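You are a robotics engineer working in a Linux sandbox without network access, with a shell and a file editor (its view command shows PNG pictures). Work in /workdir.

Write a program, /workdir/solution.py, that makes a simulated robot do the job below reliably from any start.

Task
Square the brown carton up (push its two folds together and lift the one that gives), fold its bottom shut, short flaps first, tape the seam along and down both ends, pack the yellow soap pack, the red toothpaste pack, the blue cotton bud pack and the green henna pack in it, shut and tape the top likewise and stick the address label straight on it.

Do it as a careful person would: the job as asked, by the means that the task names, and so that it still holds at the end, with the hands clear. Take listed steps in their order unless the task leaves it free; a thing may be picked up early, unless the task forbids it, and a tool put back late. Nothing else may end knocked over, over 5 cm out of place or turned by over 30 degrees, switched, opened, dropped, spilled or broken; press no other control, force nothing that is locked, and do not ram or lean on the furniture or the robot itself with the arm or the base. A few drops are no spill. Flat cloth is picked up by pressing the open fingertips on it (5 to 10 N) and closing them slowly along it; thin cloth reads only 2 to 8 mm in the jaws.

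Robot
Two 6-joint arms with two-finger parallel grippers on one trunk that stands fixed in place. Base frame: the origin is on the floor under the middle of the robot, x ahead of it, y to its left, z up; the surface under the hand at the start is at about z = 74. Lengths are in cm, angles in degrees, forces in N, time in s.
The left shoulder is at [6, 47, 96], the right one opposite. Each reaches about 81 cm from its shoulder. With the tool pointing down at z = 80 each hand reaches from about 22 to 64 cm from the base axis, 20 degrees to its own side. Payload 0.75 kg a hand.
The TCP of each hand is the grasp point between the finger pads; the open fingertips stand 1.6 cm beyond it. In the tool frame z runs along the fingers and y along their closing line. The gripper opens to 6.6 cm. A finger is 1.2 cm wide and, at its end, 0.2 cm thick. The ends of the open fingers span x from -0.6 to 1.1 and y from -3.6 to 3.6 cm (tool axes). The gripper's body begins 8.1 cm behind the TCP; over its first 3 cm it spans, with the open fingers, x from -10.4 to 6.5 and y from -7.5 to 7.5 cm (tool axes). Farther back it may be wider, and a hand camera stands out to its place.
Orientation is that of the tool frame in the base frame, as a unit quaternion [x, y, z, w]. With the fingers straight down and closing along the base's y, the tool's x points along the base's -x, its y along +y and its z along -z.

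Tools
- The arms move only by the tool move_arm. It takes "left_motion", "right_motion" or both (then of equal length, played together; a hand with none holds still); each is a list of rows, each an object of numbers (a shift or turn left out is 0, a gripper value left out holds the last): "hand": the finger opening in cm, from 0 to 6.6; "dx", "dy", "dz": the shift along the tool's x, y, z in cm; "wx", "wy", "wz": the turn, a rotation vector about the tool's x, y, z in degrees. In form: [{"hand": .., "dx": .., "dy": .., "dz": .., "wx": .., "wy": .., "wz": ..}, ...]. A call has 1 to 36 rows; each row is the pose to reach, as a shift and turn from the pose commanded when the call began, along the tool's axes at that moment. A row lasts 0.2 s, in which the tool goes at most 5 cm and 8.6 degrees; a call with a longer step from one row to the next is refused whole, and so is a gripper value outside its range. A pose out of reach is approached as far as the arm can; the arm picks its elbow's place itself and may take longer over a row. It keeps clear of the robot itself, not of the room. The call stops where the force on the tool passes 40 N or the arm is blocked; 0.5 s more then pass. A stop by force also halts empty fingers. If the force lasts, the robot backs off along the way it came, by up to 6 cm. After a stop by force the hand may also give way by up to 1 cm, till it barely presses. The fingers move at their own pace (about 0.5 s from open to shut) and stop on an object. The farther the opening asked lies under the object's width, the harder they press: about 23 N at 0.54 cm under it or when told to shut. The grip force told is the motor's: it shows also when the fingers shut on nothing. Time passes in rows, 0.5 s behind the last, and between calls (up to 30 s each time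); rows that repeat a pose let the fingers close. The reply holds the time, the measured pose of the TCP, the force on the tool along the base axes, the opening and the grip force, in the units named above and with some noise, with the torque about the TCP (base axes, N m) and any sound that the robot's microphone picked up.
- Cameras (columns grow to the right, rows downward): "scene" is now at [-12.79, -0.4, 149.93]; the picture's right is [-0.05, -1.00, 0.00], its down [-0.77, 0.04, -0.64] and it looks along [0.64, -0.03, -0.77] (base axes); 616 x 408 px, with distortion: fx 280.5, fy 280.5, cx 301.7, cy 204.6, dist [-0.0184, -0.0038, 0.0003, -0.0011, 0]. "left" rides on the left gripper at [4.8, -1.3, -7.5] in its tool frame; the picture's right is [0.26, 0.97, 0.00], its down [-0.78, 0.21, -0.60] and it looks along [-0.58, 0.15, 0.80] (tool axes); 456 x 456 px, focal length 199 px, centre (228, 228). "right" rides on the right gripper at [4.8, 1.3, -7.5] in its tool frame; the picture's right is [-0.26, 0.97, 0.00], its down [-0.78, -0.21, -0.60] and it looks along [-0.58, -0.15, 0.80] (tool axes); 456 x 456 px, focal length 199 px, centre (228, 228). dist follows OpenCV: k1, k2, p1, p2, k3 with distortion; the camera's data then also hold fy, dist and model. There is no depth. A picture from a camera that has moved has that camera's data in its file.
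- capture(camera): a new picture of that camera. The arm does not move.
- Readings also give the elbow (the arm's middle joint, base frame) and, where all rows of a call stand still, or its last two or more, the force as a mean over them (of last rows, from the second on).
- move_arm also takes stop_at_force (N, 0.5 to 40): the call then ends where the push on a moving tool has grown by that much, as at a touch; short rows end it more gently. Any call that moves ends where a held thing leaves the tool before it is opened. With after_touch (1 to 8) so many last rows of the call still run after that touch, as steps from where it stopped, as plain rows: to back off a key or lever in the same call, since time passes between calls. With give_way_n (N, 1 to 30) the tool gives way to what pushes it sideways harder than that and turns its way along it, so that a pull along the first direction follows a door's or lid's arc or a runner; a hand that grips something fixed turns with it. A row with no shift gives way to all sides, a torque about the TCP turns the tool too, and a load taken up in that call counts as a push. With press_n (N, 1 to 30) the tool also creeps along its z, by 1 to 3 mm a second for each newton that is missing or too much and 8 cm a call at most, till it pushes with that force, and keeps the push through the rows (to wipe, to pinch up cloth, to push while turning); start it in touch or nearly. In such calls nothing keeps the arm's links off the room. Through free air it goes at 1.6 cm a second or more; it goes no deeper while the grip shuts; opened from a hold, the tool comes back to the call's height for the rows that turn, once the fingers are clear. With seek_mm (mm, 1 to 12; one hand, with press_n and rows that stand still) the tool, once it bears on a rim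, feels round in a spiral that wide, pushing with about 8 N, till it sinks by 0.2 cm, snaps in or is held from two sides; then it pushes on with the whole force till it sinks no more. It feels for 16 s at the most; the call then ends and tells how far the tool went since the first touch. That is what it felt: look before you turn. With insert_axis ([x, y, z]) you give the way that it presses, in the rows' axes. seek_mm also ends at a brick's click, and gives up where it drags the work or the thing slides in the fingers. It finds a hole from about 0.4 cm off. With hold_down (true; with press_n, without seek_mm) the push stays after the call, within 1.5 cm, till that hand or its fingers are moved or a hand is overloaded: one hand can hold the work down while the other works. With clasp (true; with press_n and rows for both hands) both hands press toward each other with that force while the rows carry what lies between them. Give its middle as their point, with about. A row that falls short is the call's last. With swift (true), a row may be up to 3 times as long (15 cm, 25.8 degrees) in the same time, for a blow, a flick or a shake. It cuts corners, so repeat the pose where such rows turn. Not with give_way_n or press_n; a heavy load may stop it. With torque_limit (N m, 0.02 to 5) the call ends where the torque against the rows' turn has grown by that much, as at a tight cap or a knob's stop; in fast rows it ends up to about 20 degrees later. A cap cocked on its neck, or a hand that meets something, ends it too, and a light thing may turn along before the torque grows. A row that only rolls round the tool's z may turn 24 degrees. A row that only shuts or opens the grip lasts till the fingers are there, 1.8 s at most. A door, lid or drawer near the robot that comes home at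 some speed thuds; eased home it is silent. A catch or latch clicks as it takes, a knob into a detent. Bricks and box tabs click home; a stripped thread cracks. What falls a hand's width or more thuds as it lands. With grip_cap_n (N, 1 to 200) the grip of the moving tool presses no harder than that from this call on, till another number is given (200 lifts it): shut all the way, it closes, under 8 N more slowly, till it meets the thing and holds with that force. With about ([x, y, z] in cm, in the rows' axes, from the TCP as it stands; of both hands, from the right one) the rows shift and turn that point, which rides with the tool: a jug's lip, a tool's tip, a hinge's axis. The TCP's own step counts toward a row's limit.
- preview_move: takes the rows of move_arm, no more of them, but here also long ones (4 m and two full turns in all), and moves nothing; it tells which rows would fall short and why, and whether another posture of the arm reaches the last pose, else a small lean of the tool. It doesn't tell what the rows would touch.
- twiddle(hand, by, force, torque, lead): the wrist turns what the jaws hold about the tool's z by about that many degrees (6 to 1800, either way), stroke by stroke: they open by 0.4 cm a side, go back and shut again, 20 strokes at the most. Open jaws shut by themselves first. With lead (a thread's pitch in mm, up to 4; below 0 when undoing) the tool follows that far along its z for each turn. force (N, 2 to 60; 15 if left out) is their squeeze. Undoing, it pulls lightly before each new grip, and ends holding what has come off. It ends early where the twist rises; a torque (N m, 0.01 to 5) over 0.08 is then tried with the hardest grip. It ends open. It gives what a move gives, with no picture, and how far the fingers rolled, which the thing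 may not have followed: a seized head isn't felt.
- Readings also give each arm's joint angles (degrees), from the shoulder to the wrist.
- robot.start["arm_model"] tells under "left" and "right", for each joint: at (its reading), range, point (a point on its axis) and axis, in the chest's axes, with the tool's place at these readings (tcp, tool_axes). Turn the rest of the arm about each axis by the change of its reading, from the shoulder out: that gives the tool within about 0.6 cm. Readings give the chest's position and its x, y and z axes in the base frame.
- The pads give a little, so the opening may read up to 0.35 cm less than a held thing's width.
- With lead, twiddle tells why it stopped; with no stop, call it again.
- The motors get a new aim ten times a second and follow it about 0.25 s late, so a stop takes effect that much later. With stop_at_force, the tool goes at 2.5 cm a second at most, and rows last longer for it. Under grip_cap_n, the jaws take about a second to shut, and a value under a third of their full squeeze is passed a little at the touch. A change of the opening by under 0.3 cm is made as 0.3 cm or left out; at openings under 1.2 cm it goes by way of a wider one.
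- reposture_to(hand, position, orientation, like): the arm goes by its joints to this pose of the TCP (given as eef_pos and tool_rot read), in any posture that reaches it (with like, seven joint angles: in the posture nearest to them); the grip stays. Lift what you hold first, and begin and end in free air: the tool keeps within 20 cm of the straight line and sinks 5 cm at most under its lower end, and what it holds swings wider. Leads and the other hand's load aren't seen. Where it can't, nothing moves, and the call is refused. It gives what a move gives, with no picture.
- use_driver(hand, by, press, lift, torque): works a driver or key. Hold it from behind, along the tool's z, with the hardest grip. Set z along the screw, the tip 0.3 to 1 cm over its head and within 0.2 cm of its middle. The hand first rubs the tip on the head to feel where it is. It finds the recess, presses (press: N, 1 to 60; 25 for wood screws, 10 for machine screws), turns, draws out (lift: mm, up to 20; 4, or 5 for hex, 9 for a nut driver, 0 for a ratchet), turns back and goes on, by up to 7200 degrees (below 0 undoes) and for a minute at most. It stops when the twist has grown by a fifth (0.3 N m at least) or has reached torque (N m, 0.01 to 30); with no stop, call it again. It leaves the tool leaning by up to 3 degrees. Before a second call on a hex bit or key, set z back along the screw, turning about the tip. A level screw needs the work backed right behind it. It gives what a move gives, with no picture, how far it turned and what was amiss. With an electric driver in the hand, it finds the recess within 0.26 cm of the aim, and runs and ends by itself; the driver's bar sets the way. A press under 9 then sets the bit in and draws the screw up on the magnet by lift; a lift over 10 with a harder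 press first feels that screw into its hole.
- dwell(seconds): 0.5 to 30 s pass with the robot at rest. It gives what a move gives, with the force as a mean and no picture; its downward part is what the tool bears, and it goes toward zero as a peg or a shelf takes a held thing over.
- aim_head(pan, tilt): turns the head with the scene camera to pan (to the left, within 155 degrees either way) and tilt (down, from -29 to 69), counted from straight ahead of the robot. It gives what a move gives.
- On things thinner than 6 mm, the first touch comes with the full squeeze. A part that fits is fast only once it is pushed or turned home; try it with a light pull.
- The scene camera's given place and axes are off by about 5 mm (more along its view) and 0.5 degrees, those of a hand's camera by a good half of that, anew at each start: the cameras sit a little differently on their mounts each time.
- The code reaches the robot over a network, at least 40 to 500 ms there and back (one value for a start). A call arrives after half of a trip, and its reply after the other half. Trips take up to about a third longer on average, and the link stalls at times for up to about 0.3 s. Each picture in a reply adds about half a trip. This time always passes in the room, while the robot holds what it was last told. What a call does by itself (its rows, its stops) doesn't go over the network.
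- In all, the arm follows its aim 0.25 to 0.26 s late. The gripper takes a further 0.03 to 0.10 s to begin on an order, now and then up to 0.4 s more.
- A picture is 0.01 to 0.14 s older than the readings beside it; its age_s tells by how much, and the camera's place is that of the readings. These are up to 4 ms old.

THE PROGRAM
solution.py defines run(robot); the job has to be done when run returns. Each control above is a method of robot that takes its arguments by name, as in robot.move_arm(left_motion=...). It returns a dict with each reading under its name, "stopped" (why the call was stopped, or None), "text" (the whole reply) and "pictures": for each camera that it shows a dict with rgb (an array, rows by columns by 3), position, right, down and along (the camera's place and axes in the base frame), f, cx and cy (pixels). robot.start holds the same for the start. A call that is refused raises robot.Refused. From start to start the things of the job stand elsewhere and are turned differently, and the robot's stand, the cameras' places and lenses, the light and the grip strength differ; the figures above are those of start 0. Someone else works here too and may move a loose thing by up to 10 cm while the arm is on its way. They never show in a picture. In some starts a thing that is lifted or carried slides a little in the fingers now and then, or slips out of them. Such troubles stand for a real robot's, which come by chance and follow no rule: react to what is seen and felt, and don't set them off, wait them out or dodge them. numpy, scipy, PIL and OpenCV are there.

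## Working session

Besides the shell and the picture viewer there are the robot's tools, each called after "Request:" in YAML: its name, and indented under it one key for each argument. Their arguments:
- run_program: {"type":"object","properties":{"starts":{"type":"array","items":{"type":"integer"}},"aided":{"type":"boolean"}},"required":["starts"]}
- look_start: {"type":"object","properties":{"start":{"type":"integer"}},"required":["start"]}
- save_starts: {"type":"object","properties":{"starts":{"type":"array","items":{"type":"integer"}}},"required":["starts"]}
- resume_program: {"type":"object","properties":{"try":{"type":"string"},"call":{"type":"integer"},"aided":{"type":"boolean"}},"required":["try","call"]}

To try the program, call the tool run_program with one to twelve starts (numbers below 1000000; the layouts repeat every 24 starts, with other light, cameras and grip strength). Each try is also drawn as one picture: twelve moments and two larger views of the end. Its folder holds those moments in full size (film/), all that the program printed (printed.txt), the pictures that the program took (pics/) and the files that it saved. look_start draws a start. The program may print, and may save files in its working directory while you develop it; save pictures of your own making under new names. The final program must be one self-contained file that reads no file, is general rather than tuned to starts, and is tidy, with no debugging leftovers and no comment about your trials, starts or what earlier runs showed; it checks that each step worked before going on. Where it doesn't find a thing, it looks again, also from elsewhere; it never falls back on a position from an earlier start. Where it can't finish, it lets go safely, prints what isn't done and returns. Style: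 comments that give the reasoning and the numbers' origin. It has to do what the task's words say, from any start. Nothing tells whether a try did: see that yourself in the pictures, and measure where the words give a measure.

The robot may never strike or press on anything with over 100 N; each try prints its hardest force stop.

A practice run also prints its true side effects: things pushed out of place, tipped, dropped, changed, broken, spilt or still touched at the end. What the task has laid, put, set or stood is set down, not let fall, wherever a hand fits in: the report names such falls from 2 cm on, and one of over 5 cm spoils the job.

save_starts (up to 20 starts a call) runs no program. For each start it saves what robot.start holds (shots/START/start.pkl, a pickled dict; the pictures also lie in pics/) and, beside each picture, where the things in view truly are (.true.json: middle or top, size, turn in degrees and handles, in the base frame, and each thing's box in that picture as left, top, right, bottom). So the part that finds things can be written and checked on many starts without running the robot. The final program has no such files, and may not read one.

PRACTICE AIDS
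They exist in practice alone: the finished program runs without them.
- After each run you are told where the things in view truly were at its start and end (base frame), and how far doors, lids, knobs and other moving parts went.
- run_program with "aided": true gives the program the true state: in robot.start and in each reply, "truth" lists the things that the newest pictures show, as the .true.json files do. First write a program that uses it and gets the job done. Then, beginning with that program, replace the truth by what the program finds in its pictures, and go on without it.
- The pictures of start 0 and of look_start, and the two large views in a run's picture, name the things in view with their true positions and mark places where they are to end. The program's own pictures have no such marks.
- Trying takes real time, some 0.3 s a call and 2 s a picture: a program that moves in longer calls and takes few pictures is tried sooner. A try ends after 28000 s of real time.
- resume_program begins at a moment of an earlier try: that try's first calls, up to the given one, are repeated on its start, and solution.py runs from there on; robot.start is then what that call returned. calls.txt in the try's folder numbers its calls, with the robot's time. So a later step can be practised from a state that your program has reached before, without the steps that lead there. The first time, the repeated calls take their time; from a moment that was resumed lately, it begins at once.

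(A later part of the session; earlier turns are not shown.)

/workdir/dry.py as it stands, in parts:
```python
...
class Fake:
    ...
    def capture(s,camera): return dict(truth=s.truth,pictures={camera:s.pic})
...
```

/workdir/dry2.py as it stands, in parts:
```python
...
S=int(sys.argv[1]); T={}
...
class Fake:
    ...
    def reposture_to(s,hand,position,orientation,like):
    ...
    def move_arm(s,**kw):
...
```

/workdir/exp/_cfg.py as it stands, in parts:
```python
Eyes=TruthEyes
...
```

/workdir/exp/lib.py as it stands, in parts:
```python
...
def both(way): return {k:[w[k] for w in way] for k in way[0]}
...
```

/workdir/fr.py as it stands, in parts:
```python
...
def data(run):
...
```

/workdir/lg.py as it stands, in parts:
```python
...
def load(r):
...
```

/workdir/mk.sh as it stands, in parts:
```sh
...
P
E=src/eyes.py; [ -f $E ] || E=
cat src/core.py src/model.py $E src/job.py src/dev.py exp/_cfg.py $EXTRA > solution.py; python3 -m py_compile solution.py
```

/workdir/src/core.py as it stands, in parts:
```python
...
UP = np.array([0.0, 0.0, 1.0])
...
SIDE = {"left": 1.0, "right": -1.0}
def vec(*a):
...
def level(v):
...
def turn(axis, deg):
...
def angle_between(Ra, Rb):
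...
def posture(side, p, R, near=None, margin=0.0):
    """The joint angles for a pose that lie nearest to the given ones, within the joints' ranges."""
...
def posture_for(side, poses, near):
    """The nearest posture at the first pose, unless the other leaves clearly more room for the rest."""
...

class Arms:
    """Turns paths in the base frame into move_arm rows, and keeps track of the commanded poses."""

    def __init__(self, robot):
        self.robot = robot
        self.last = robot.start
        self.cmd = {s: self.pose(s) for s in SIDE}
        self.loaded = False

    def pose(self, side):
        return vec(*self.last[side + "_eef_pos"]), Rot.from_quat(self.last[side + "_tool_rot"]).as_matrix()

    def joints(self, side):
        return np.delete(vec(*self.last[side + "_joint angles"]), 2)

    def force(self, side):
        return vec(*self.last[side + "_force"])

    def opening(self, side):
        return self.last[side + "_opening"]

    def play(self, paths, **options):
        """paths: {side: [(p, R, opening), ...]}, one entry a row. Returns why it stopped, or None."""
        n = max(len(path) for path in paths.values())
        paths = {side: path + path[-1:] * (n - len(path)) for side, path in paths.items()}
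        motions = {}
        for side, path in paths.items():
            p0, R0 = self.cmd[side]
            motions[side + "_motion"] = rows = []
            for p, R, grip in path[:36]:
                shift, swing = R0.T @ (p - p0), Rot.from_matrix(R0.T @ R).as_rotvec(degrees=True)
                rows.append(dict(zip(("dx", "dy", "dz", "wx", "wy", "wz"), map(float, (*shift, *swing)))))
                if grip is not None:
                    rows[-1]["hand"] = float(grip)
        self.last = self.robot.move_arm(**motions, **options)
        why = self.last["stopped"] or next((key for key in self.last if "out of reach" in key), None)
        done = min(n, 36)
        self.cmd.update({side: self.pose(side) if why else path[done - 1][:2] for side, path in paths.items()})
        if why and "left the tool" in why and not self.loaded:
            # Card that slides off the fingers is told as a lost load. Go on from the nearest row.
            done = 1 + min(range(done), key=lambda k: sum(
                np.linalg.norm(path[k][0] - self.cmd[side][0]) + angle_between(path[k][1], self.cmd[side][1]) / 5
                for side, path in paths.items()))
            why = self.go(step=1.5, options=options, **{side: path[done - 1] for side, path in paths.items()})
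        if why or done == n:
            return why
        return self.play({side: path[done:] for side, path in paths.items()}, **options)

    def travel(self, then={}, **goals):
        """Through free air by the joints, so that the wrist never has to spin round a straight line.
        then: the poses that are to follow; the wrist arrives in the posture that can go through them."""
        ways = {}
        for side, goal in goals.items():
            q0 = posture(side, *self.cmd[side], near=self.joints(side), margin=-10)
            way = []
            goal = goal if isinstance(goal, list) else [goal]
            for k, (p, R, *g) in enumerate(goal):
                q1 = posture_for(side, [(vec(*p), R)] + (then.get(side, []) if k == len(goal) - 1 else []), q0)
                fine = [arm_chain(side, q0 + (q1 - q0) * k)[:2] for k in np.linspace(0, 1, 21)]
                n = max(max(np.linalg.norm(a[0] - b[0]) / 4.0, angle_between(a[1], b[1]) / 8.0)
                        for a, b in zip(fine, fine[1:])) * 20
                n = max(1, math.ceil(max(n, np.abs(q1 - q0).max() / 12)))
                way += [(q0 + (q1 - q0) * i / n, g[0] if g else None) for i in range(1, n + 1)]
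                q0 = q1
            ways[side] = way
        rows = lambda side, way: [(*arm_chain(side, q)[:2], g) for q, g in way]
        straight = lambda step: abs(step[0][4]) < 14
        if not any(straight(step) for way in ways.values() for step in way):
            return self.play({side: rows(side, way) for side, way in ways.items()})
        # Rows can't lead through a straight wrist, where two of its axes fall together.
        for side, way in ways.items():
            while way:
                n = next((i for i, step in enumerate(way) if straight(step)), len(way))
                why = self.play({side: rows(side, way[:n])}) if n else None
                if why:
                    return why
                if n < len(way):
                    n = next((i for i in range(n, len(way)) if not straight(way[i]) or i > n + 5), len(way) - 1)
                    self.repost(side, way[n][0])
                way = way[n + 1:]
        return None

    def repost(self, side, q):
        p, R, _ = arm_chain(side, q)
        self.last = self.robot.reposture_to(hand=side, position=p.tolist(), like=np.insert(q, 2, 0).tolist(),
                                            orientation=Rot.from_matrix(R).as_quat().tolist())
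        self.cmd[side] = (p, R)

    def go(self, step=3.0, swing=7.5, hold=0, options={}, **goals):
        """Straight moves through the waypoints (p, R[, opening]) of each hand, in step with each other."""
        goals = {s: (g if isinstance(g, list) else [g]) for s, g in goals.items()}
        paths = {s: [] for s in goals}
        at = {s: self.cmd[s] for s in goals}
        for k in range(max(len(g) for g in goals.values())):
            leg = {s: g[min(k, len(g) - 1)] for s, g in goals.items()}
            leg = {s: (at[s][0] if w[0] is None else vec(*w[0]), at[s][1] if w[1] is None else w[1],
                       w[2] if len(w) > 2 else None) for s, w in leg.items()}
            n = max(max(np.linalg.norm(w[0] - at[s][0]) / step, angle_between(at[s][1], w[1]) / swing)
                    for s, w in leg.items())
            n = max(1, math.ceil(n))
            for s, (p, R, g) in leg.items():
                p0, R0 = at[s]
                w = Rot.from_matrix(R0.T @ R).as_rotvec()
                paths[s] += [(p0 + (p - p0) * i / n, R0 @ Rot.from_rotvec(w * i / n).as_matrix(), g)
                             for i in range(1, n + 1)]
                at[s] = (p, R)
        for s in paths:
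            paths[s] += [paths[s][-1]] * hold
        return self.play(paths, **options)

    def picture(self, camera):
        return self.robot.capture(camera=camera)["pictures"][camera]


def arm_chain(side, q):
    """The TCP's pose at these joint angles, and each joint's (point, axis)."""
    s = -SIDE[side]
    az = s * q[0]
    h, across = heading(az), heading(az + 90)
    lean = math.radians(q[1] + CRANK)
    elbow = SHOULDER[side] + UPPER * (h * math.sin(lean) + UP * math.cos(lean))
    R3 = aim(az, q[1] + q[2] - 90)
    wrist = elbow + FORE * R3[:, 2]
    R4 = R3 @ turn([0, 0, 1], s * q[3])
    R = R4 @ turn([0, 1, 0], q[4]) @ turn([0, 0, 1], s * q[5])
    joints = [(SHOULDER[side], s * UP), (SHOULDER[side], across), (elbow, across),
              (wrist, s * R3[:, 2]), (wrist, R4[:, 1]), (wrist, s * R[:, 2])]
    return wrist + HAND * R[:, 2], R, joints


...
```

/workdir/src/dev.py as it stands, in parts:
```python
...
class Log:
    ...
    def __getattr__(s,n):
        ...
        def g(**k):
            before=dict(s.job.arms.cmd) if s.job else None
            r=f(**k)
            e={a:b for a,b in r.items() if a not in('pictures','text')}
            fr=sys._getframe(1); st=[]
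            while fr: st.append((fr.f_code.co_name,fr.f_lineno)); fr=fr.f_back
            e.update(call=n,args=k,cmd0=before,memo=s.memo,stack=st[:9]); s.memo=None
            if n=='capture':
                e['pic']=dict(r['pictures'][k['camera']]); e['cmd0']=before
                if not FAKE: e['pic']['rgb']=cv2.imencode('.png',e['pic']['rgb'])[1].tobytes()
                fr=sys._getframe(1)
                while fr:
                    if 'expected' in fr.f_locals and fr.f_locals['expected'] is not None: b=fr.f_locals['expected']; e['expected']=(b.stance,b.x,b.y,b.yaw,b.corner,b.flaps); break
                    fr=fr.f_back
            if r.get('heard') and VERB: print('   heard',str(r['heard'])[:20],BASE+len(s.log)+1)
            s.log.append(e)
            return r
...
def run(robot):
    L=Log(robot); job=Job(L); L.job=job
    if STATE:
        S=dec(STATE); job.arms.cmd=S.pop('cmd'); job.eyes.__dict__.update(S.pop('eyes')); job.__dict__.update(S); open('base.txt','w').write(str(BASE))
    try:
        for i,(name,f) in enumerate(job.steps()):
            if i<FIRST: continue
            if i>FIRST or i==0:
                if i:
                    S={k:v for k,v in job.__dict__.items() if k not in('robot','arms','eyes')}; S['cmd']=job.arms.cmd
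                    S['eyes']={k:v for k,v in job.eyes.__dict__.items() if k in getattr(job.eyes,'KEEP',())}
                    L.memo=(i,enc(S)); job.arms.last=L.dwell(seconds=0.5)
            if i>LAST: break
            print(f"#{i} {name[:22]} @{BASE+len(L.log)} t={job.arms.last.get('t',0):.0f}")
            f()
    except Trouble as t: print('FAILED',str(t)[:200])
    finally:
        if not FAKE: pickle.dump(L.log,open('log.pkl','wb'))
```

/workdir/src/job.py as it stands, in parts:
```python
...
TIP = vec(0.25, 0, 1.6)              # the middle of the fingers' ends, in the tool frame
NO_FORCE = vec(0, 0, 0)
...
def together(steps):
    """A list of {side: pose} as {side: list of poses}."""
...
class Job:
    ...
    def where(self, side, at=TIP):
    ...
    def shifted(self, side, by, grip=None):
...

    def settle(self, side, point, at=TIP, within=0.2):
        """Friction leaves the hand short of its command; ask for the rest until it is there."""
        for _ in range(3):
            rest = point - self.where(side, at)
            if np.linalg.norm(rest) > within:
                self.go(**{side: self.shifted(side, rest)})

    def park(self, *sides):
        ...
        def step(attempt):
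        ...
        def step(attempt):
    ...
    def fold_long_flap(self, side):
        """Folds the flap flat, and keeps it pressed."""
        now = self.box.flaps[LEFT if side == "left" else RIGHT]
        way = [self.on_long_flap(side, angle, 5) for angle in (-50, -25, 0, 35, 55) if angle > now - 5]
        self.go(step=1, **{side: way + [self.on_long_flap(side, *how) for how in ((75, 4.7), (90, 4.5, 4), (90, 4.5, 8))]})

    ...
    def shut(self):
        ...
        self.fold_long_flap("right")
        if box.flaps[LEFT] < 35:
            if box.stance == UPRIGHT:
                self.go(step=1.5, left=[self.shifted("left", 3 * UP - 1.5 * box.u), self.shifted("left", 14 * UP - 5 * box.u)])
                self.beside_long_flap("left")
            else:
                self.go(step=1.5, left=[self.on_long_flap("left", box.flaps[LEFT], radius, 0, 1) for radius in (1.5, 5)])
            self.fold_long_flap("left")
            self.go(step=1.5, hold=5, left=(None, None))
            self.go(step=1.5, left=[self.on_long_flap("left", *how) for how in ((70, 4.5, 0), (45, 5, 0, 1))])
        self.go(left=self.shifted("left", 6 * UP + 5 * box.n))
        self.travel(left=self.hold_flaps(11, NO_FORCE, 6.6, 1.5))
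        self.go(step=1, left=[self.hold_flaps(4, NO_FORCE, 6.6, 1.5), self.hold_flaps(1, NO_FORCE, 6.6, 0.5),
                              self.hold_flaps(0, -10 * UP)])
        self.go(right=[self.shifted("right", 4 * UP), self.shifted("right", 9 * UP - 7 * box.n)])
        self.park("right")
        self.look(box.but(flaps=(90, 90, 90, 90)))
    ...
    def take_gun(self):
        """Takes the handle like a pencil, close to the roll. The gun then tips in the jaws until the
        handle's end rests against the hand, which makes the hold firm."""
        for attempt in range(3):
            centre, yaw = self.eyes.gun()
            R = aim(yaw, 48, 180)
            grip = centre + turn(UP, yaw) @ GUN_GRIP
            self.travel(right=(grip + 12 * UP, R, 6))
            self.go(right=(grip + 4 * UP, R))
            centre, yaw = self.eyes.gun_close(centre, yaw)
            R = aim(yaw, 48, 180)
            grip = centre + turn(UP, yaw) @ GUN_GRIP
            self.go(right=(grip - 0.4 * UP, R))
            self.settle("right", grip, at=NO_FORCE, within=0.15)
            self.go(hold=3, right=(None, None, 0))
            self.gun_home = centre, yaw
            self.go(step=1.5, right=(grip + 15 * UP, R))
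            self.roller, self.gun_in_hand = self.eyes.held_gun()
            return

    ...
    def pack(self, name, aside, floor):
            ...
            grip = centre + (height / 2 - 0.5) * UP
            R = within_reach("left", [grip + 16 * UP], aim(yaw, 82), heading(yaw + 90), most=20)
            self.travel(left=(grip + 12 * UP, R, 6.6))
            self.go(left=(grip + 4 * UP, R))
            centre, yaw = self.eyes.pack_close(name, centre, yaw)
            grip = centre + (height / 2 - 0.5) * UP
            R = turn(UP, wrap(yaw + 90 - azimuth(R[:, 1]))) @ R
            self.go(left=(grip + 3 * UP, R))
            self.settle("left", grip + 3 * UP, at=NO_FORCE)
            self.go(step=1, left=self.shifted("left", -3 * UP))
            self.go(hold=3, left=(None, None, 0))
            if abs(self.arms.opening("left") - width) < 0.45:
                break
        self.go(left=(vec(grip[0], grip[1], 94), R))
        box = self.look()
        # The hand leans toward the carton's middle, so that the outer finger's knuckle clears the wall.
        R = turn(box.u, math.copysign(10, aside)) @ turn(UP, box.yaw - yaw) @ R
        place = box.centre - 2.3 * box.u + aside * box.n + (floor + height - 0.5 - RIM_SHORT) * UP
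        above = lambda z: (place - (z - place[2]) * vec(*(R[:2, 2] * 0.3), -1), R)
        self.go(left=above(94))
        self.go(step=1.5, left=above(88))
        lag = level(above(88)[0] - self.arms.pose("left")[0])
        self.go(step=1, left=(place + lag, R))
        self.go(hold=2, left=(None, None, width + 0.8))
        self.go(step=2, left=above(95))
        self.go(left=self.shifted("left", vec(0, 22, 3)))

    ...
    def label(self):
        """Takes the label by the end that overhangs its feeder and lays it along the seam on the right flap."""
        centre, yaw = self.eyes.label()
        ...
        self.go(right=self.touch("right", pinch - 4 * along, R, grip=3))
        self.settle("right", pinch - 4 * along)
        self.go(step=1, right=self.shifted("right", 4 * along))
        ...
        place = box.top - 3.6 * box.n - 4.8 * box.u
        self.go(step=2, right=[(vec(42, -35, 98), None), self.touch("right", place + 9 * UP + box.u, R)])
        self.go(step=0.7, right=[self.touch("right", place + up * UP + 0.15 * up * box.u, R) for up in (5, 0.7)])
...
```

```bash
cd /workdir && python3 - <<'P'
from fr import *
D=data(49)+data(50)
np.set_printoptions(precision=1,suppress=True,linewidth=200,sign=' ')
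for s in SIDE:
    for d in D:
        if d[0]==s and d[1]: print(s[0],d[6],d[2].round(),' '.join(f'{e:5.2f}/{t:+.0f}' for e,t in zip(d[3],d[4])))
P
```

```text
l 6 [ 46.  43.  70.   8.  60. -48.] -0.02/+1 -0.20/+1  0.72/-1 -0.58/+1 -0.24/+1  0.11/-1
l 12 [  2. -19. 117.  -1.  57.   3.] -0.05/-1  0.37/-1 -0.51/+1  0.45/-1  0.05/+1 -0.33/+1
l 14 [  36.   23.  113.   44.   33.    3.] -0.00/+1 -0.62/+1  0.30/-1 -1.67/+1  0.42/-1  1.02/+1
l 26 [  2. -19. 117.  -1.  57.   3.] -0.37/-1  0.49/-1 -0.50/+1  0.92/-1 -0.09/+1 -0.47/-1
l 28 [  42.   20.  104.   33.   39.   22.] -0.17/+1 -0.62/+1  0.62/-1 -1.37/+1  0.47/-1  0.53/+1
l 43 [  2. -19. 117.  -1.  57.   3.]  0.41/-1  0.87/-1  0.67/-0  0.42/-1 -0.68/+1  0.03/+1
l 45 [  44.   25.  100.   46.   35.   12.]  0.05/+1  0.37/+1  0.17/-1 -0.89/+1  0.12/-1 -0.09/+1
l 58 [  2. -19. 117.  -1.  57.   3.]  0.67/-1  1.18/-1  0.13/+0  0.25/-1 -0.67/+1  0.48/+1
l 60 [ 44.  25. 104.  59.  34.  -1.] -0.11/+1  0.14/+1  0.47/-1 -1.29/+1  0.05/-1  0.18/-1
l 72 [  2. -19. 117.  -1.  57.   3.]  0.32/-1  1.10/-1 -0.02/+0  0.32/-1 -0.11/+1  0.10/+1
l 75 [ 12.  -4. 117. -19.  18. -17.]  0.25/+1  0.25/+1 -0.02/+0 -0.08/-1  0.35/-1  0.17/-1
l 77 [ 35.  31. 117. -59. -73. -63.] -0.28/+1  0.13/+1  0.31/+1 -0.07/-1  0.41/-1  0.23/-1
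l 85 [ 13.   3. 115. -60. -19.  36.]  0.34/-1  1.55/-1  0.51/+1  1.03/+1 -0.19/+1 -1.65/-1
l 87 [  2. -19. 117.  -1.  57.   3.]  0.14/-1  0.91/-1 -0.08/+1 -0.24/+1  0.17/+1  0.00/-1
l 91 [43. 30. 56. -0. 94. 36.]  0.16/+1  0.37/+1  0.72/-1 -0.05/+1  0.30/+1 -0.18/+1
l 95 [  2. -19. 117.  -1.  57.   3.]  0.03/-1  0.98/-1 -0.02/+1 -0.05/+0  0.50/-1 -0.07/-1
l 98 [ 36.  20.  73.  26.  75. -67.]  0.00/+1  0.99/+1  0.33/-1 -0.41/+1 -0.26/+1  0.21/-1
l 104 [  2. -19. 117.  -1.  57.   3.]  0.22/-1  0.94/-1 -0.21/+1 -0.07/+1  0.62/-1  0.36/-1
l 107 [ 33.  25.  83.  66.  47. -87.]  0.01/+1  0.30/+1  1.09/-1 -0.09/+1  0.09/-1 -0.16/-1
l 111 [  2. -19. 117.  -1.  57.   3.]  0.06/-1  1.06/-1  0.24/+1  0.30/-1 -0.44/+1 -0.16/+1
l 126 [ 77.  32.  61. -38.  59.  59.]  0.38/+1  0.07/+1  1.38/-1  0.44/-1 -0.00/+1 -0.02/+1
l 135 [ 47.  35.  71.  40.  33. -54.]  3.66/-1  1.14/+1  1.56/-1 -0.73/+1  1.30/-1 -1.25/-1
l 140 [  2. -19. 117.  -1.  57.   3.] -0.27/-1  1.11/-1 -1.14/+1  4.03/-1 -2.76/+1 -5.33/+1
l 144 [  2. -19. 117.  -1.  57.   3.] -0.29/-1  0.98/-1 -0.91/+1  4.04/-1 -2.75/+1 -5.35/+1
l 99 [  2. -19. 117.  -1.  57.   3.] -0.80/-1  0.16/-1  0.24/+1  1.68/-1 -0.27/-1 -1.17/-1
l 102 [ 30.  34.  63.  61.  68. -86.]  0.11/+1 -0.97/+1  1.24/-1 -0.03/+1 -0.35/+1  0.04/-1
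l 113 [ 71.  20.  77. -34.  49.  51.]  0.22/+1  1.04/-1 -0.39/+1  0.22/-1  0.30/-1 -0.16/+1
l 120 [  2. -19. 117.  -1.  57.   3.] -0.48/-1  0.16/-1  0.04/+1  1.38/+1 -0.31/+1 -0.75/-1
r 6 [ 35.  29.  95.  11.  51. -62.]  0.04/+1 -0.07/+1 -0.15/-1  0.31/+1  0.24/-1 -0.03/-1
r 12 [  2. -19. 117.  -1.  57.   3.] -0.22/-1  0.76/-1 -0.27/+1  1.03/-1 -0.12/+1 -0.47/+1
r 14 [  27.   17.  118.   19.   41.   11.] -0.08/+1 -0.67/+1 -0.21/+1  0.76/+1  0.29/-1 -0.54/+1
r 26 [  2. -19. 117.  -1.  57.   3.] -0.36/-1  0.41/-1  0.27/+1  1.46/-1  0.04/-1 -0.53/-1
r 28 [  2.   8. 122.  42.  58. -26.] -0.11/-1 -0.31/+1 -0.15/+1  0.72/+1  0.19/+0 -0.27/-1
r 43 [  2. -19. 117.  -1.  57.   3.] -0.63/-1  0.47/-1 -0.02/+1  0.98/-1  0.29/-1 -0.87/+1
r 45 [  7.  -1. 117.  39.  66. -12.] -0.45/+1 -0.15/+1  0.15/+1  0.20/+1 -0.09/+1 -0.30/-1
r 58 [  2. -19. 117.  -1.  57.   3.] -0.40/-1  0.65/-1  0.02/+1  0.83/-1 -0.07/-1 -0.46/+1
r 60 [ 13.  -2. 117.  39.  64.  -6.] -0.16/+1 -0.47/+1  0.27/+1  0.41/+1 -0.24/+1 -0.19/-1
r 72 [  2. -19. 117.  -1.  57.   3.] -0.50/-1  0.19/-1  1.13/-1  1.34/-1 -0.14/-1 -0.87/+1
r 78 [   6.    5.  130.   72.   65. -130.] -0.23/+1 -0.41/+1 -0.34/+1  0.12/+1  0.10/+1 -0.16/-1
r 88 [  2. -19. 117.  -1.  57.   3.] -0.37/-1  0.35/-1  0.15/-0  1.42/-1  0.22/-1 -0.88/+1
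r 91 [ 36.   8.  89.   0.  83.  43.] -0.10/+1 -0.46/+1  0.46/-1  0.03/-0 -0.32/+1 -0.11/+1
r 95 [  2. -19. 117.  -1.  57.   3.] -0.16/-1  0.58/-1 -0.44/+1  0.58/-1  0.47/-1 -0.13/-1
r 98 [  16.   -5.  127.   79.   57. -113.] -0.31/+1 -0.63/+1 -0.30/+1 -0.41/+1  0.04/-1  0.42/-1
r 104 [  2. -19. 117.  -1.  57.   3.]  0.05/-1  0.38/-1 -0.13/+1  0.76/-1  0.36/-1 -0.57/+1
r 107 [ 23. -26. 144.  78.  35. -99.] -0.18/+1  0.03/-1 -0.32/+1 -0.23/+1  0.06/-1  0.17/-1
r 111 [  2. -19. 117.  -1.  57.   3.] -0.67/-1  0.20/-1  0.37/-1  1.00/-1  0.17/+1 -0.91/+1
r 115 [ 29.  -6. 144. -78.  19. -80.]  0.08/+1 -0.62/+1 -0.35/+1 -0.01/-1  0.38/-1  0.62/-1
r 128 [ 23.  14.  59.  20.  71. -41.]  0.05/-1  0.40/+1 -0.18/-1 -0.27/+1  1.06/+1  0.30/+1
r 141 [  2. -19. 117.  -1.  57.   3.] -0.17/-1  0.72/-1  0.96/+1  1.50/+1 -0.85/+1 -0.36/+1
r 145 [  2. -19. 117.  -1.  57.   3.] -0.16/-1  0.69/-1  1.09/+1  1.64/+1 -0.85/+1 -0.41/+1
r 99 [  2. -19. 117.  -1.  57.   3.] -0.01/-1  0.05/-1  0.60/+1  0.81/-1 -0.50/-1 -0.29/+1
r 105 [ 29. -35. 138.  55.  34. -67.] -0.46/+1  0.10/-1 -0.12/+1  0.31/+1  0.46/-1 -0.75/-1
r 116 [  2. -19. 117.  -1.  57.   3.] -0.61/-1  0.28/-1  0.74/-1  1.53/-1 -0.44/+1 -1.17/+1
r 121 [  2. -19. 117.  -1.  57.   3.] -0.66/-1  0.24/-1  0.42/-1  1.41/-1 -0.29/+1 -1.17/+1
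```

```bash
cd /workdir && python3 - <<'P'
s=open('src/core.py').read()
old=s[s.index('class Arms:'):s.index('def arm_chain(side, q):')]
new='''class Arms:
    """Turns paths in the base frame into move_arm rows. The joints are soft: each trails its aim by its
    friction and sags by a slowly changing bias, a centimetre or more at the hand. The rows lead by both."""

    FRICTION = vec(0.15, 0.5, 0.45, 0.4, 0.3, 0.3)      # degrees, half the gap between coming from either side

    def __init__(self, robot):
        self.robot = robot
        self.last = robot.start
        self.cmd = {side: self.pose(side) for side in SIDE}     # where each hand is meant to be
        self.sent = dict(self.cmd)                              # what the robot was told for that
        self.bias = {side: np.zeros(6) for side in SIDE}
        self.drag = {side: np.zeros(6) for side in SIDE}        # the way each joint last turned, -1 to 1
        self.loaded = False

    def pose(self, side):
        return vec(*self.last[side + "_eef_pos"]), Rot.from_quat(self.last[side + "_tool_rot"]).as_matrix()

    def joints(self, side):
        return np.delete(vec(*self.last[side + "_joint angles"]), 2)

    def opening(self, side):
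        return self.last[side + "_opening"]

    def angles(self, side, pose, near=None):
        return posture(side, *pose[:2], near=self.joints(side) if near is None else near, margin=-20)

    def lead(self, side, q0, q1):
        """The pose to ask for, so that the joints go from q0 to q1."""
        self.drag[side] = np.clip(self.drag[side] + (q1 - q0) / 0.15, -1, 1)
        return arm_chain(side, q1 - self.bias[side] + self.FRICTION * self.drag[side])[:2]

    def trim(self, side):
        """Learns the bias from a hand that hangs free."""
        off = self.angles(side, self.pose(side)) - self.angles(side, self.cmd[side])
        asked = self.angles(side, self.cmd[side]) + self.FRICTION * self.drag[side] - self.angles(side, self.sent[side])
        self.bias[side] = np.clip(asked + off, -4, 4)

    def play(self, paths, **options):
        """paths: {side: [(p, R, opening), ...]}, one entry a row. Returns why it stopped, or None."""
        n = max(len(path) for path in paths.values())
        paths = {side: path + path[-1:] * (n - len(path)) for side, path in paths.items()}
        done = min(n, 36)
        motions, ends = {}, {}
        for side, path in paths.items():
            p0, R0 = self.sent[side]
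            q = self.angles(side, self.cmd[side])
            motions[side + "_motion"] = rows = []
            for row in path[:done]:
                q, before = self.angles(side, row, q), q
                p, R = ends[side] = self.lead(side, before, q)
                shift, swing = R0.T @ (p - p0), Rot.from_matrix(R0.T @ R).as_rotvec(degrees=True)
                rows.append(dict(zip(("dx", "dy", "dz", "wx", "wy", "wz"), map(float, (*shift, *swing)))))
                if row[2] is not None:
                    rows[-1]["hand"] = float(row[2])
        self.last = self.robot.move_arm(**motions, **options)
        why = self.last["stopped"] or next((key for key in self.last if "out of reach" in key), None)
        for side, path in paths.items():
            self.cmd[side], self.sent[side] = (self.pose(side),) * 2 if why else (path[done - 1][:2], ends[side])
        if why and "left the tool" in why and not self.loaded:
            # Card that slides off the fingers is told as a lost load. Go on from the nearest row.
            done = 1 + min(range(done), key=lambda k: sum(
                np.linalg.norm(path[k][0] - self.cmd[side][0]) + angle_between(path[k][1], self.cmd[side][1]) / 5
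                for side, path in paths.items()))
            why = self.go(step=1.5, swing=3, options=options, **{side: path[done - 1] for side, path in paths.items()})
        if why or done == n:
            return why
        return self.play({side: path[done:] for side, path in paths.items()}, **options)

    def travel(self, then={}, **goals):
        """Through free air by the joints, so that the wrist never has to spin round a straight line.
        then: the poses that are to follow; the wrist arrives in the posture that can go through them."""
        ways = {}
        for side, (p, R, *grip) in goals.items():
            q0 = self.angles(side, self.cmd[side])
            q1 = posture_for(side, [(p, R)] + then.get(side, []), q0)
            fine = [arm_chain(side, q0 + (q1 - q0) * k)[:2] for k in np.linspace(0, 1, 21)]
            n = 20 * max(max(np.linalg.norm(a[0] - b[0]) / 3.5, angle_between(a[1], b[1]) / 7) for a, b in zip(fine, fine[1:]))
            n = max(1, math.ceil(max(n, np.abs(q1 - q0).max() / 12)))
            # The first row is short, as it also takes up the change of lead.
            ways[side] = [(q0 + (q1 - q0) * i / n, grip[0] if grip else None) for i in (0.2, *range(1, n + 1))]
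        rows = lambda side, way: [(*arm_chain(side, q)[:2], grip) for q, grip in way]
        straight = lambda step: abs(step[0][4]) < 14
        while any(ways.values()):
            # Rows can't lead through a straight wrist, where two of its axes fall together.
            bent = {side: next((i for i, step in enumerate(way) if straight(step)), len(way)) for side, way in ways.items()}
            if any(bent.values()):
                why = self.play({side: rows(side, ways[side][:n]) for side, n in bent.items() if n})
                if why:
                    return why
            for side, n in bent.items():
                way = ways[side]
                if n < len(way):
                    n = next((i for i in range(n, len(way)) if not straight(way[i]) or i > n + 5), len(way) - 1)
                    self.repost(side, way[n][0])
                ways[side] = way[n + 1:]
        for side in goals:
            self.trim(side)
        return None

    def repost(self, side, q):
        p, R = self.lead(side, self.joints(side), q)
        self.last = self.robot.reposture_to(hand=side, position=p.tolist(), like=np.insert(q, 2, 0).tolist(),
                                            orientation=Rot.from_matrix(R).as_quat().tolist())
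        self.cmd[side], self.sent[side] = arm_chain(side, q)[:2], (p, R)

    def go(self, step=3.0, swing=6.5, hold=0, options={}, **goals):
        """Straight moves through the waypoints (p, R[, opening]) of each hand, in step with each other."""
        goals = {side: goal if isinstance(goal, list) else [goal] for side, goal in goals.items()}
        paths = {side: [] for side in goals}
        at = {side: self.cmd[side] for side in goals}
        for k in range(max(len(goal) for goal in goals.values())):
            leg = {side: (*goal[min(k, len(goal) - 1)], None)[:3] for side, goal in goals.items()}
            n = max(1, math.ceil(max(max(np.linalg.norm(p - at[side][0]) / step, angle_between(at[side][1], R) / swing)
                                     for side, (p, R, _) in leg.items())))
            for side, (p, R, grip) in leg.items():
                p0, R0 = at[side]
                w = Rot.from_matrix(R0.T @ R).as_rotvec()
                # A long first row is split, as it also takes up the change of lead.
                split = [0.2] if k == 0 and step > 1.5 else []
                paths[side] += [(p0 + (p - p0) * i / n, R0 @ Rot.from_rotvec(w * i / n).as_matrix(), grip)
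                                for i in (*split, *range(1, n + 1))]
                at[side] = (p, R)
        return self.play({side: path + path[-1:] * hold for side, path in paths.items()}, **options)

    def picture(self, camera):
        return self.robot.capture(camera=camera)["pictures"][camera]


'''
s=s.replace(old,new)
open('src/core.py','w').write(s)
s=open('src/job.py').read()
s=s.replace('''    def settle(self, side, point, at=TIP, within=0.2):
        """Friction leaves the hand short of its command; ask for the rest until it is there."""
        for _ in range(3):
            rest = point - self.where(side, at)
            if np.linalg.norm(rest) > within:
                self.go(**{side: self.shifted(side, rest)})
''','''    def settle(self, side, within=0.15):
        """Brings a free hand the last millimetres to where it is meant to be."""
        for _ in range(2):
            if np.linalg.norm(self.arms.pose(side)[0] - self.arms.cmd[side][0]) > within:
                self.arms.trim(side)
                self.go(step=1, **{side: self.arms.cmd[side]})

    def jaws(self, side, opening, rows=3):
        self.go(step=1, hold=rows - 1, **{side: (*self.arms.cmd[side], opening)})
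''')
import re
s=re.sub(r'self\.go\(hold=(\d), (left|right)=\(None, None, ([^)]*)\)\)',lambda m:f'self.jaws("{m[2]}", {m[3]}'+(', 4)' if m[1]=='3' else ')'),s)
s=s.replace('self.go(step=1.5, hold=5, left=(None, None))','self.jaws("left", 0, 8)')
s=s.replace('[(vec(42, -35, 98), None), self','[(vec(42, -35, 98), self.arms.cmd["right"][1]), self')
s=s.replace('''            self.go(right=(grip - 0.4 * UP, R))
            self.settle("right", grip, at=NO_FORCE, within=0.15)
''','''            self.go(step=1.5, right=(grip, R))
            self.settle("right")
''').replace('self.settle("left", grip + 3 * UP, at=NO_FORCE)','self.settle("left")').replace('self.settle("right", pinch - 4 * along)','self.settle("right")')
s=s.replace('''        lag = level(above(88)[0] - self.arms.pose("left")[0])
        self.go(step=1, left=(place + lag, R))
''','''        self.settle("left")
        self.go(step=1, left=(place, R))
''')
s=s.replace('(90, 4.5, 4), (90, 4.5, 8))','(90, 4.5, 4), (90, 4.5, 12))')
open('src/job.py','w').write(s)
s=open('src/dev.py').read()
s=s.replace("job.arms.cmd=S.pop('cmd');","job.arms.cmd=S.pop('cmd'); job.arms.sent=dict(job.arms.cmd); job.arms.__dict__.update(S.pop('arms',{}));").replace("S['cmd']=job.arms.cmd\n","S['cmd']=job.arms.cmd; S['arms']={k:getattr(job.arms,k) for k in('sent','bias','drag')}\n")
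s=s.replace("e.update(call=n,","e.update(bias=dict(s.job.arms.bias) if s.job else None,call=n,")
open('src/dev.py','w').write(s)
P
grep -n "None" src/job.py; ./mk.sh truth && for s in 2; do python3 dry2.py $s | grep -v "repost\|soap\|table"; done 2>&1 | cut -c1-150
```

```text
26:    return turn(axis, next((a for a in angles if to_spare(a) >= spare), None) or
42:        self.box = None
46:    def touch(self, side, point, R, force=NO_FORCE, grip=None, at=TIP):
68:    def shifted(self, side, by, grip=None):
84:    def look(self, expected=None):
#0 finding the carton @0 t=0
#1 squaring the carton up @2 t=4
#2 standing it bottom up @39 t=95
#3 folding the bottom's s @52 t=133
#4 shutting and taping th @60 t=160
   shut:376T l CARTON=0.8
   step:466 HANDS 3.8
#5 turning it over @109 t=308
   step:498 r m4(j6)
   step:499 r m4(j6)
   step:500 r m6(j6)
#6 packing @124 t=353
   step:523T HANDS 3.5
   pack:555 l sp1.8
   pack:560 l sp1.5
   pack:555 l sp1.9
   pack:560 l sp1.6
#7 shutting and taping th @195 t=518
   fold_top_short_flaps:395T r CARTON=2.5
   shut:376T HANDS 3.3
   step:466 HANDS 3.9
#8 moving it for the labe @267 t=739
#9 sticking the label on @280 t=775
time 832.4000000000005
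```

```bash
cd /workdir
./mk.sh truth - - 5
```

```text
(no output)
```

Request:
run_program:
  starts: [2,16]
  aided: true

```text
start 2: the program crashed; ended at 43 s after 22 calls; force stops 1, the hardest at 40 N; side effects: none; picture: runs/051_start2/film.png
truly, at the start (base frame, cm): brown carton middle [42.7, 1.5, 74.2], turned -90.0 degrees; yellow soap pack middle [35.3, 21.8, 76.4], turned 0.0 degrees; brown carton inside top [38.5, 1.5, 81.8], turned -90.0 degrees; red toothpaste pack middle [37.6, 30.8, 76.4], turned 0.0 degrees; blue cotton bud pack middle [52.8, 30.8, 76.6], turned 0.0 degrees; green henna pack middle [50.3, 21.8, 76.5], turned 0.0 degrees; address label middle [47.3, -48.0, 82.3], turned -90.0 degrees; beige parts board middle [43.8, 25.8, 74.4], turned -90.0 degrees; brown carton back bottom flap middle [34.1, -13.5, 75.1], turned to 0.0 degrees (shut 90.0, open 0.0); brown carton back wall middle [42.7, -13.5, 75.1], turned to 178.0 degrees (shut 90.0, open 0.0); brown carton front bottom flap middle [34.1, 1.5, 74.2], turned to 0.0 degrees (shut 90.0, open 0.0); brown carton left bottom flap middle [34.5, 5.0, 74.8], turned to 0.0 degrees (shut 90.0, open 0.0); brown carton left wall middle [42.7, 5.0, 74.8], turned to 2.0 degrees (shut 90.0, open 0.0); brown carton back top flap middle [51.4, -13.5, 75.1], turned to 0.0 degrees (shut 90.0, open 0.0); brown carton front top flap middle [51.4, 1.5, 74.2], turned to 0.0 degrees (shut 90.0, open 0.0); brown carton left top flap middle [51.0, 5.0, 74.8], turned to 0.0 degrees (shut 90.0, open 0.0)
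truly, at the end (base frame, cm): brown carton middle [37.0, 3.1, 74.2], turned -87.0 degrees; yellow soap pack middle [35.1, 22.9, 76.4], turned -3.0 degrees; brown carton inside top [32.8, 2.8, 81.8], turned -87.0 degrees; red toothpaste pack middle [37.6, 31.1, 76.4], turned -1.0 degrees; blue cotton bud pack middle [52.8, 30.9, 76.6], turned -1.0 degrees; green henna pack middle [50.2, 22.0, 76.5], turned -1.0 degrees; address label middle [47.3, -48.0, 82.3], turned -90.0 degrees; label feeder middle [49.9, -48.0, 78.5], turned -90.0 degrees; red tape gun middle [43.7, -34.2, 77.7], turned 0.0 degrees; black parts board middle [43.8, -41.0, 74.4], turned -90.0 degrees; beige parts board middle [43.8, 26.1, 74.4], turned -91.0 degrees; yellow t-shirt middle [66.9, 46.2, 77.4], its own corners (two of the hem, then the upper outer ends) [[62.9, 44.0, 74.5], [66.6, 43.8, 74.6], [73.2, 38.3, 74.5], [66.7, 52.3, 77.8]], the middle of its top edge [71.5, 48.5, 74.6], 19% lying open; white wash tub middle [66.8, 45.0, 78.0], turned -90.0 degrees; brown carton right top flap middle [46.3, -14.9, 74.4], turned to -0.0 degrees (shut 90.0, open 0.0)
truly, parts that move: brown carton back bottom flap turns from 90 (shut) to 0 (open) degrees: 0 at the start, 0 to 0 on the way, 0 at the end; brown carton back wall turns from 90 (shut) to 0 (open) degrees: 178 at the start, 178 to 178 on the way, 178 at the end; brown carton front bottom flap turns from 90 (shut) to 0 (open) degrees: 0 at the start, 0 to 0.1 on the way, 0.1 at the end; brown carton left bottom flap turns from 90 (shut) to 0 (open) degrees: 0 at the start, 0 to 0 on the way, 0 at the end; brown carton left wall turns from 90 (shut) to 0 (open) degrees: 2 at the start, 2 to 2 on the way, 2 at the end; brown carton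 back top flap turns from 90 (shut) to 0 (open) degrees: 0 at the start, 0 to 0 on the way, 0 at the end; brown carton front top flap turns from 90 (shut) to 0 (open) degrees: 0 at the start, 0 to 0.1 on the way, 0.1 at the end; brown carton left top flap turns from 90 (shut) to 0 (open) degrees: 0 at the start, 0 to 0 on the way, 0 at the end
#0 finding the carton @0 t=0
   lyi 42.8,1.5 y-90 c2 f0/0/0/0 
#1 squaring the carton up @5 t=7
   lyi 37.1,1.8 y-86 c2 f0/0/0/0 
squaring the carton up: stopped in row 5 (left hand): the force on the tool passed its limit at 40 N (the readings are from after the stop); the commanded pose is now the measured one
Traceback (most recent call last):
  File "solution.py", line 436, in attempts
    step(attempt)
    ~~~~^^^^^^^^^
  File "solution.py", line 480, in step
    self.lift_fold(attempt)
    ~~~~~~~~~~~~~~^^^^^^^^^
  File "solution.py", line 524, in lift_fold
    self.go(step=2, **outside(-0.4))
    ~~~~~~~^^^^^^^^^^^^^^^^^^^^^^^^^
  File "solution.py", line 403, in go
    raise Trouble(why)
<run_path>.Trouble: stopped in row 5 (left hand): the force on the tool passed its limit at 40 N (the readings are from after the stop); the commanded pose is now the measured one

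During handling of the above exception, another exception occurred:

Traceback (most recent call last):
  File "solution.py", line 1059, in run
    f()
    ~^^
  File "solution.py", line 481, in square_up
    self.attempts("squaring the carton up", lambda: self.box.corner > 83, step, tries=6)
    ~~~~~~~~~~~~~^^^^^^^^^^^^^^^^^^^^^^^^^^^^^^^^^^^^^^^^^^^^^^^^^^^^^^^^^^^^^^^^^^^^^^^
  File "solution.py", line 440, in attempts
    self.look()
    ~~~~~~~~~^^
  File "solution.py", line 427, in look
    self.box = self.eyes.carton(expected or self.box)
               ~~~~~~~~~~~~~~~~^^^^^^^^^^^^^^^^^^^^^^
  File "solution.py", line 1001, in carton
    b=true_carton(s.T().values(),expected); print('  ',fmt(b),f't{b.tilt:.0f}' if b.tilt>2 else ''); return b
                                                       ~~~^^^
  File "solution.py", line 965, in fmt
    def fmt(b): return f"{b.stance[:3]} {b.x:.1f},{b.y:.1f} y{b.yaw:.0f} c{b.corner:.0f} f{'/'.join(f'{a:.0f}' for a in b.flaps)}"
                          ^^^^^^^^
AttributeError: 'NoneType' object has no attribute 'stance'

start 16: the program crashed; ended at 6 s after 4 calls; force stops 0; side effects: none; picture: runs/051_start16/film.png
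truly, at the start (base frame, cm): brown carton middle [48.8, 4.1, 74.2], turned -100.0 degrees; yellow soap pack middle [49.5, 27.4, 76.4], turned 86.0 degrees; brown carton inside top [44.6, 4.8, 81.8], turned -100.0 degrees; red toothpaste pack middle [40.7, 30.4, 76.4], turned 86.0 degrees; blue cotton bud pack middle [41.8, 45.5, 76.6], turned 86.0 degrees; green henna pack middle [50.6, 42.4, 76.5], turned 86.0 degrees; address label middle [57.4, -49.4, 82.3], turned -93.0 degrees; brown carton back bottom flap middle [37.8, -9.2, 75.1], turned to 0.0 degrees (shut 90.0, open 0.0); brown carton front bottom flap middle [40.3, 5.6, 74.2], turned to 0.0 degrees (shut 90.0, open 0.0); brown carton back wall middle [46.3, -10.6, 75.1], turned to 178.0 degrees (shut 90.0, open 0.0); brown carton left bottom flap middle [41.2, 9.0, 74.8], turned to 0.0 degrees (shut 90.0, open 0.0); beige parts board middle [46.1, 36.2, 74.4], turned -4.0 degrees; brown carton left wall middle [49.4, 7.6, 74.8], turned to 2.0 degrees (shut 90.0, open 0.0); brown carton back top flap middle [54.8, -12.1, 75.1], turned to 0.0 degrees (shut 90.0, open 0.0); brown carton front top flap middle [57.3, 2.7, 74.2], turned to 0.0 degrees (shut 90.0, open 0.0); brown carton left top flap middle [57.5, 6.2, 74.8], turned to 0.0 degrees (shut 90.0, open 0.0)
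truly, at the end (base frame, cm): brown carton middle [48.8, 4.1, 74.2], turned -100.0 degrees; yellow soap pack middle [49.5, 27.4, 76.4], turned 86.0 degrees; brown carton inside top [44.6, 4.8, 81.8], turned -100.0 degrees; red toothpaste pack middle [40.7, 30.4, 76.4], turned 86.0 degrees; blue cotton bud pack middle [41.8, 45.5, 76.6], turned 86.0 degrees; green henna pack middle [50.6, 42.4, 76.5], turned 86.0 degrees; address label middle [57.4, -49.4, 82.3], turned -93.0 degrees; beige parts board middle [46.1, 36.2, 74.4], turned -4.0 degrees; label feeder middle [60.0, -49.5, 78.5], turned -93.0 degrees; black parts board middle [54.2, -42.3, 74.4], turned -93.0 degrees; red tape gun middle [54.4, -35.5, 77.7], turned -3.0 degrees; brown carton right wall middle [45.7, -14.1, 74.4], turned to 2.0 degrees (shut 90.0, open 0.0); brown carton right top flap middle [53.8, -15.5, 74.4], turned to -0.0 degrees (shut 90.0, open 0.0)
truly, parts that move: brown carton back bottom flap turns from 90 (shut) to 0 (open) degrees: 0 at the start, 0 to 0 on the way, 0 at the end; brown carton front bottom flap turns from 90 (shut) to 0 (open) degrees: 0 at the start, 0 to 0 on the way, 0 at the end; brown carton back wall turns from 90 (shut) to 0 (open) degrees: 178 at the start, 178 to 178 on the way, 178 at the end; brown carton left bottom flap turns from 90 (shut) to 0 (open) degrees: 0 at the start, 0 to 0 on the way, 0 at the end; brown carton left wall turns from 90 (shut) to 0 (open) degrees: 2 at the start, 2 to 2 on the way, 2 at the end; brown carton back top flap turns from 90 (shut) to 0 (open) degrees: 0 at the start, 0 to 0 on the way, 0 at the end; brown carton front top flap turns from 90 (shut) to 0 (open) degrees: 0 at the start, 0 to 0 on the way, 0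 at the end; brown carton left top flap turns from 90 (shut) to 0 (open) degrees: 0 at the start, 0 to 0 on the way, 0 at the end
#0 finding the carton @0 t=0
Traceback (most recent call last):
  File "solution.py", line 1059, in run
    f()
    ~^^
  File "solution.py", line 471, in survey
    self.box = self.eyes.flat_carton()
               ~~~~~~~~~~~~~~~~~~~~~^^
  File "solution.py", line 999, in flat_carton
    def flat_carton(s): return s.carton(Carton(LYING,40,0,-90,2))
                               ~~~~~~~~^^^^^^^^^^^^^^^^^^^^^^^^^^
  File "solution.py", line 1001, in carton
    b=true_carton(s.T().values(),expected); print('  ',fmt(b),f't{b.tilt:.0f}' if b.tilt>2 else ''); return b
                                                       ~~~^^^
  File "solution.py", line 965, in fmt
    def fmt(b): return f"{b.stance[:3]} {b.x:.1f},{b.y:.1f} y{b.yaw:.0f} c{b.corner:.0f} f{'/'.join(f'{a:.0f}' for a in b.flaps)}"
                          ^^^^^^^^
AttributeError: 'NoneType' object has no attribute 'stance'
```

```bash
cd /workdir && cat > lay.py <<'P'
import json,glob,numpy as np
exec(open('src/core.py').read())
def things(S):
    T={}
    for f in glob.glob(f'/workdir/shots/{S}/pics/*.true.json'):
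        d=json.load(open(f)); d=d if isinstance(d,list) else d.get('things',d)
        for t in d: T[t['name']]=t
    return T
def corners(t): return np.array([vec(*t['centre'])+turn(UP,t['yaw'])@(vec(a,b,0)*t['size'])/2 for a in(-1,1) for b in(-1,1)])
if __name__=='__main__':
  for S in range(20):
    T=things(S); o=f'{S:2d} '
    c=T.get('brown carton'); o+=f"C{c['centre'][0]:.0f},{c['centre'][1]:.0f},{c['yaw']:.0f} " if c else 'C? '
    b=T.get('beige parts board')
    if b: P=corners(b); o+=f"beige x{P[:,0].min():.0f}..{P[:,0].max():.0f} y>{P[:,1].min():.1f} yaw{b['yaw']:.0f} "
    P=np.vstack([corners(t) for n,t in T.items() if n.endswith('pack')]); o+=f"packs x>{P[:,0].min():.0f} y>{P[:,1].min():.1f} "
    l=T['address label']; gy=l['yaw']+90; g=vec(*l['centre'])+turn(UP,gy)@vec(-3.2,13.8,0); r=g+turn(UP,gy)@vec(3.6,1,0)
    k=[g+turn(UP,gy)@vec(a,-6.8+13.3,0) for a in(-16,16)]
    o+=f"roll {r[0]:.0f},{r[1]+5.3:.1f} black edge y {k[0][1]:.1f}@{k[0][0]:.0f} {k[1][1]:.1f}@{k[1][0]:.0f}"
    print(o, T.get('black parts board',{}).get('size',''))
P
python3 lay.py; python3 lg.py 51 5 22 | cut -c1-200; ls runs | tail -3
```

```text
 0 C40,3,-87 beige x24..54 y>15.8 yaw-90 packs x>26 y>19.2 roll 43,-28.3 black edge y -26.7@24 -28.9@56 
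 1 C45,6,-80 beige x36..66 y>20.1 yaw-90 packs x>38 y>23.5 roll 56,-28.1 black edge y -25.9@37 -29.2@68 
 2 C43,2,-90 beige x29..59 y>15.8 yaw-90 packs x>31 y>19.2 roll 48,-27.9 black edge y -27.7@28 -27.7@60 
 3 C44,5,-81 beige x37..67 y>20.1 yaw-90 packs x>39 y>23.6 roll 56,-27.9 black edge y -26.7@37 -28.4@69 
 4 C? beige x35..65 y>19.3 yaw-92 packs x>37 y>22.9 roll 55,-25.8 black edge y -28.4@34 -23.9@66 
 5 C46,6,-76 beige x36..66 y>20.0 yaw-90 packs x>38 y>23.5 roll 54,-26.6 black edge y -28.2@34 -25.4@66 
 6 C43,2,-83 beige x29..59 y>15.8 yaw-90 packs x>31 y>19.2 roll 46,-26.6 black edge y -26.4@27 -26.4@59 
 7 C? beige x29..59 y>15.8 yaw-90 packs x>31 y>19.2 roll 48,-28.0 black edge y -28.5@28 -27.4@60 
 8 C46,2,-93 beige x29..59 y>15.8 yaw-90 packs x>31 y>19.2 roll 47,-28.3 black edge y -28.1@27 -28.1@59 
 9 C45,7,-91 beige x34..64 y>20.8 yaw-90 packs x>36 y>24.2 roll 55,-27.2 black edge y -24.0@37 -29.1@69 
10 C44,6,-76 beige x34..64 y>20.8 yaw-90 packs x>36 y>24.2 roll 54,-25.6 black edge y -24.7@35 -25.9@67 
11 C37,6,-87 beige x25..55 y>19.0 yaw-91 packs x>27 y>22.6 roll 45,-26.9 black edge y -26.0@26 -27.2@58 
12 C38,0,-63 beige x29..59 y>15.8 yaw-90 packs x>31 y>19.2 roll 47,-30.3 black edge y -31.5@27 -29.3@59 
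13 C41,5,-84 beige x23..54 y>19.2 yaw-88 packs x>25 y>22.7 roll 46,-26.9 black edge y -31.6@25 -23.9@56 
14 C49,7,-88 beige x35..65 y>19.8 yaw-92 packs x>37 y>23.4 roll 53,-27.4 black edge y -29.6@33 -25.7@65 
15 C41,1,-99 beige x29..59 y>15.8 yaw-90 packs x>31 y>19.2 roll 49,-28.6 black edge y -26.7@30 -29.5@62 
16 C49,4,-100 beige x35..57 y>20.5 yaw-4 packs x>38 y>23.0 roll 59,-29.3 black edge y -28.1@39 -29.8@71 
17 C37,6,-97 beige x24..54 y>20.8 yaw-90 packs x>26 y>24.2 roll 45,-26.1 black edge y -24.5@26 -26.7@58 
18 C48,6,-100 beige x36..66 y>19.3 yaw-89 packs x>38 y>22.8 roll 54,-25.7 black edge y -27.9@34 -24.0@66 
19 C? packs x>36 y>19.2 roll 53,-27.9 black edge y -27.7@33 -27.7@65 
050_start2
051_start16
051_start2
```

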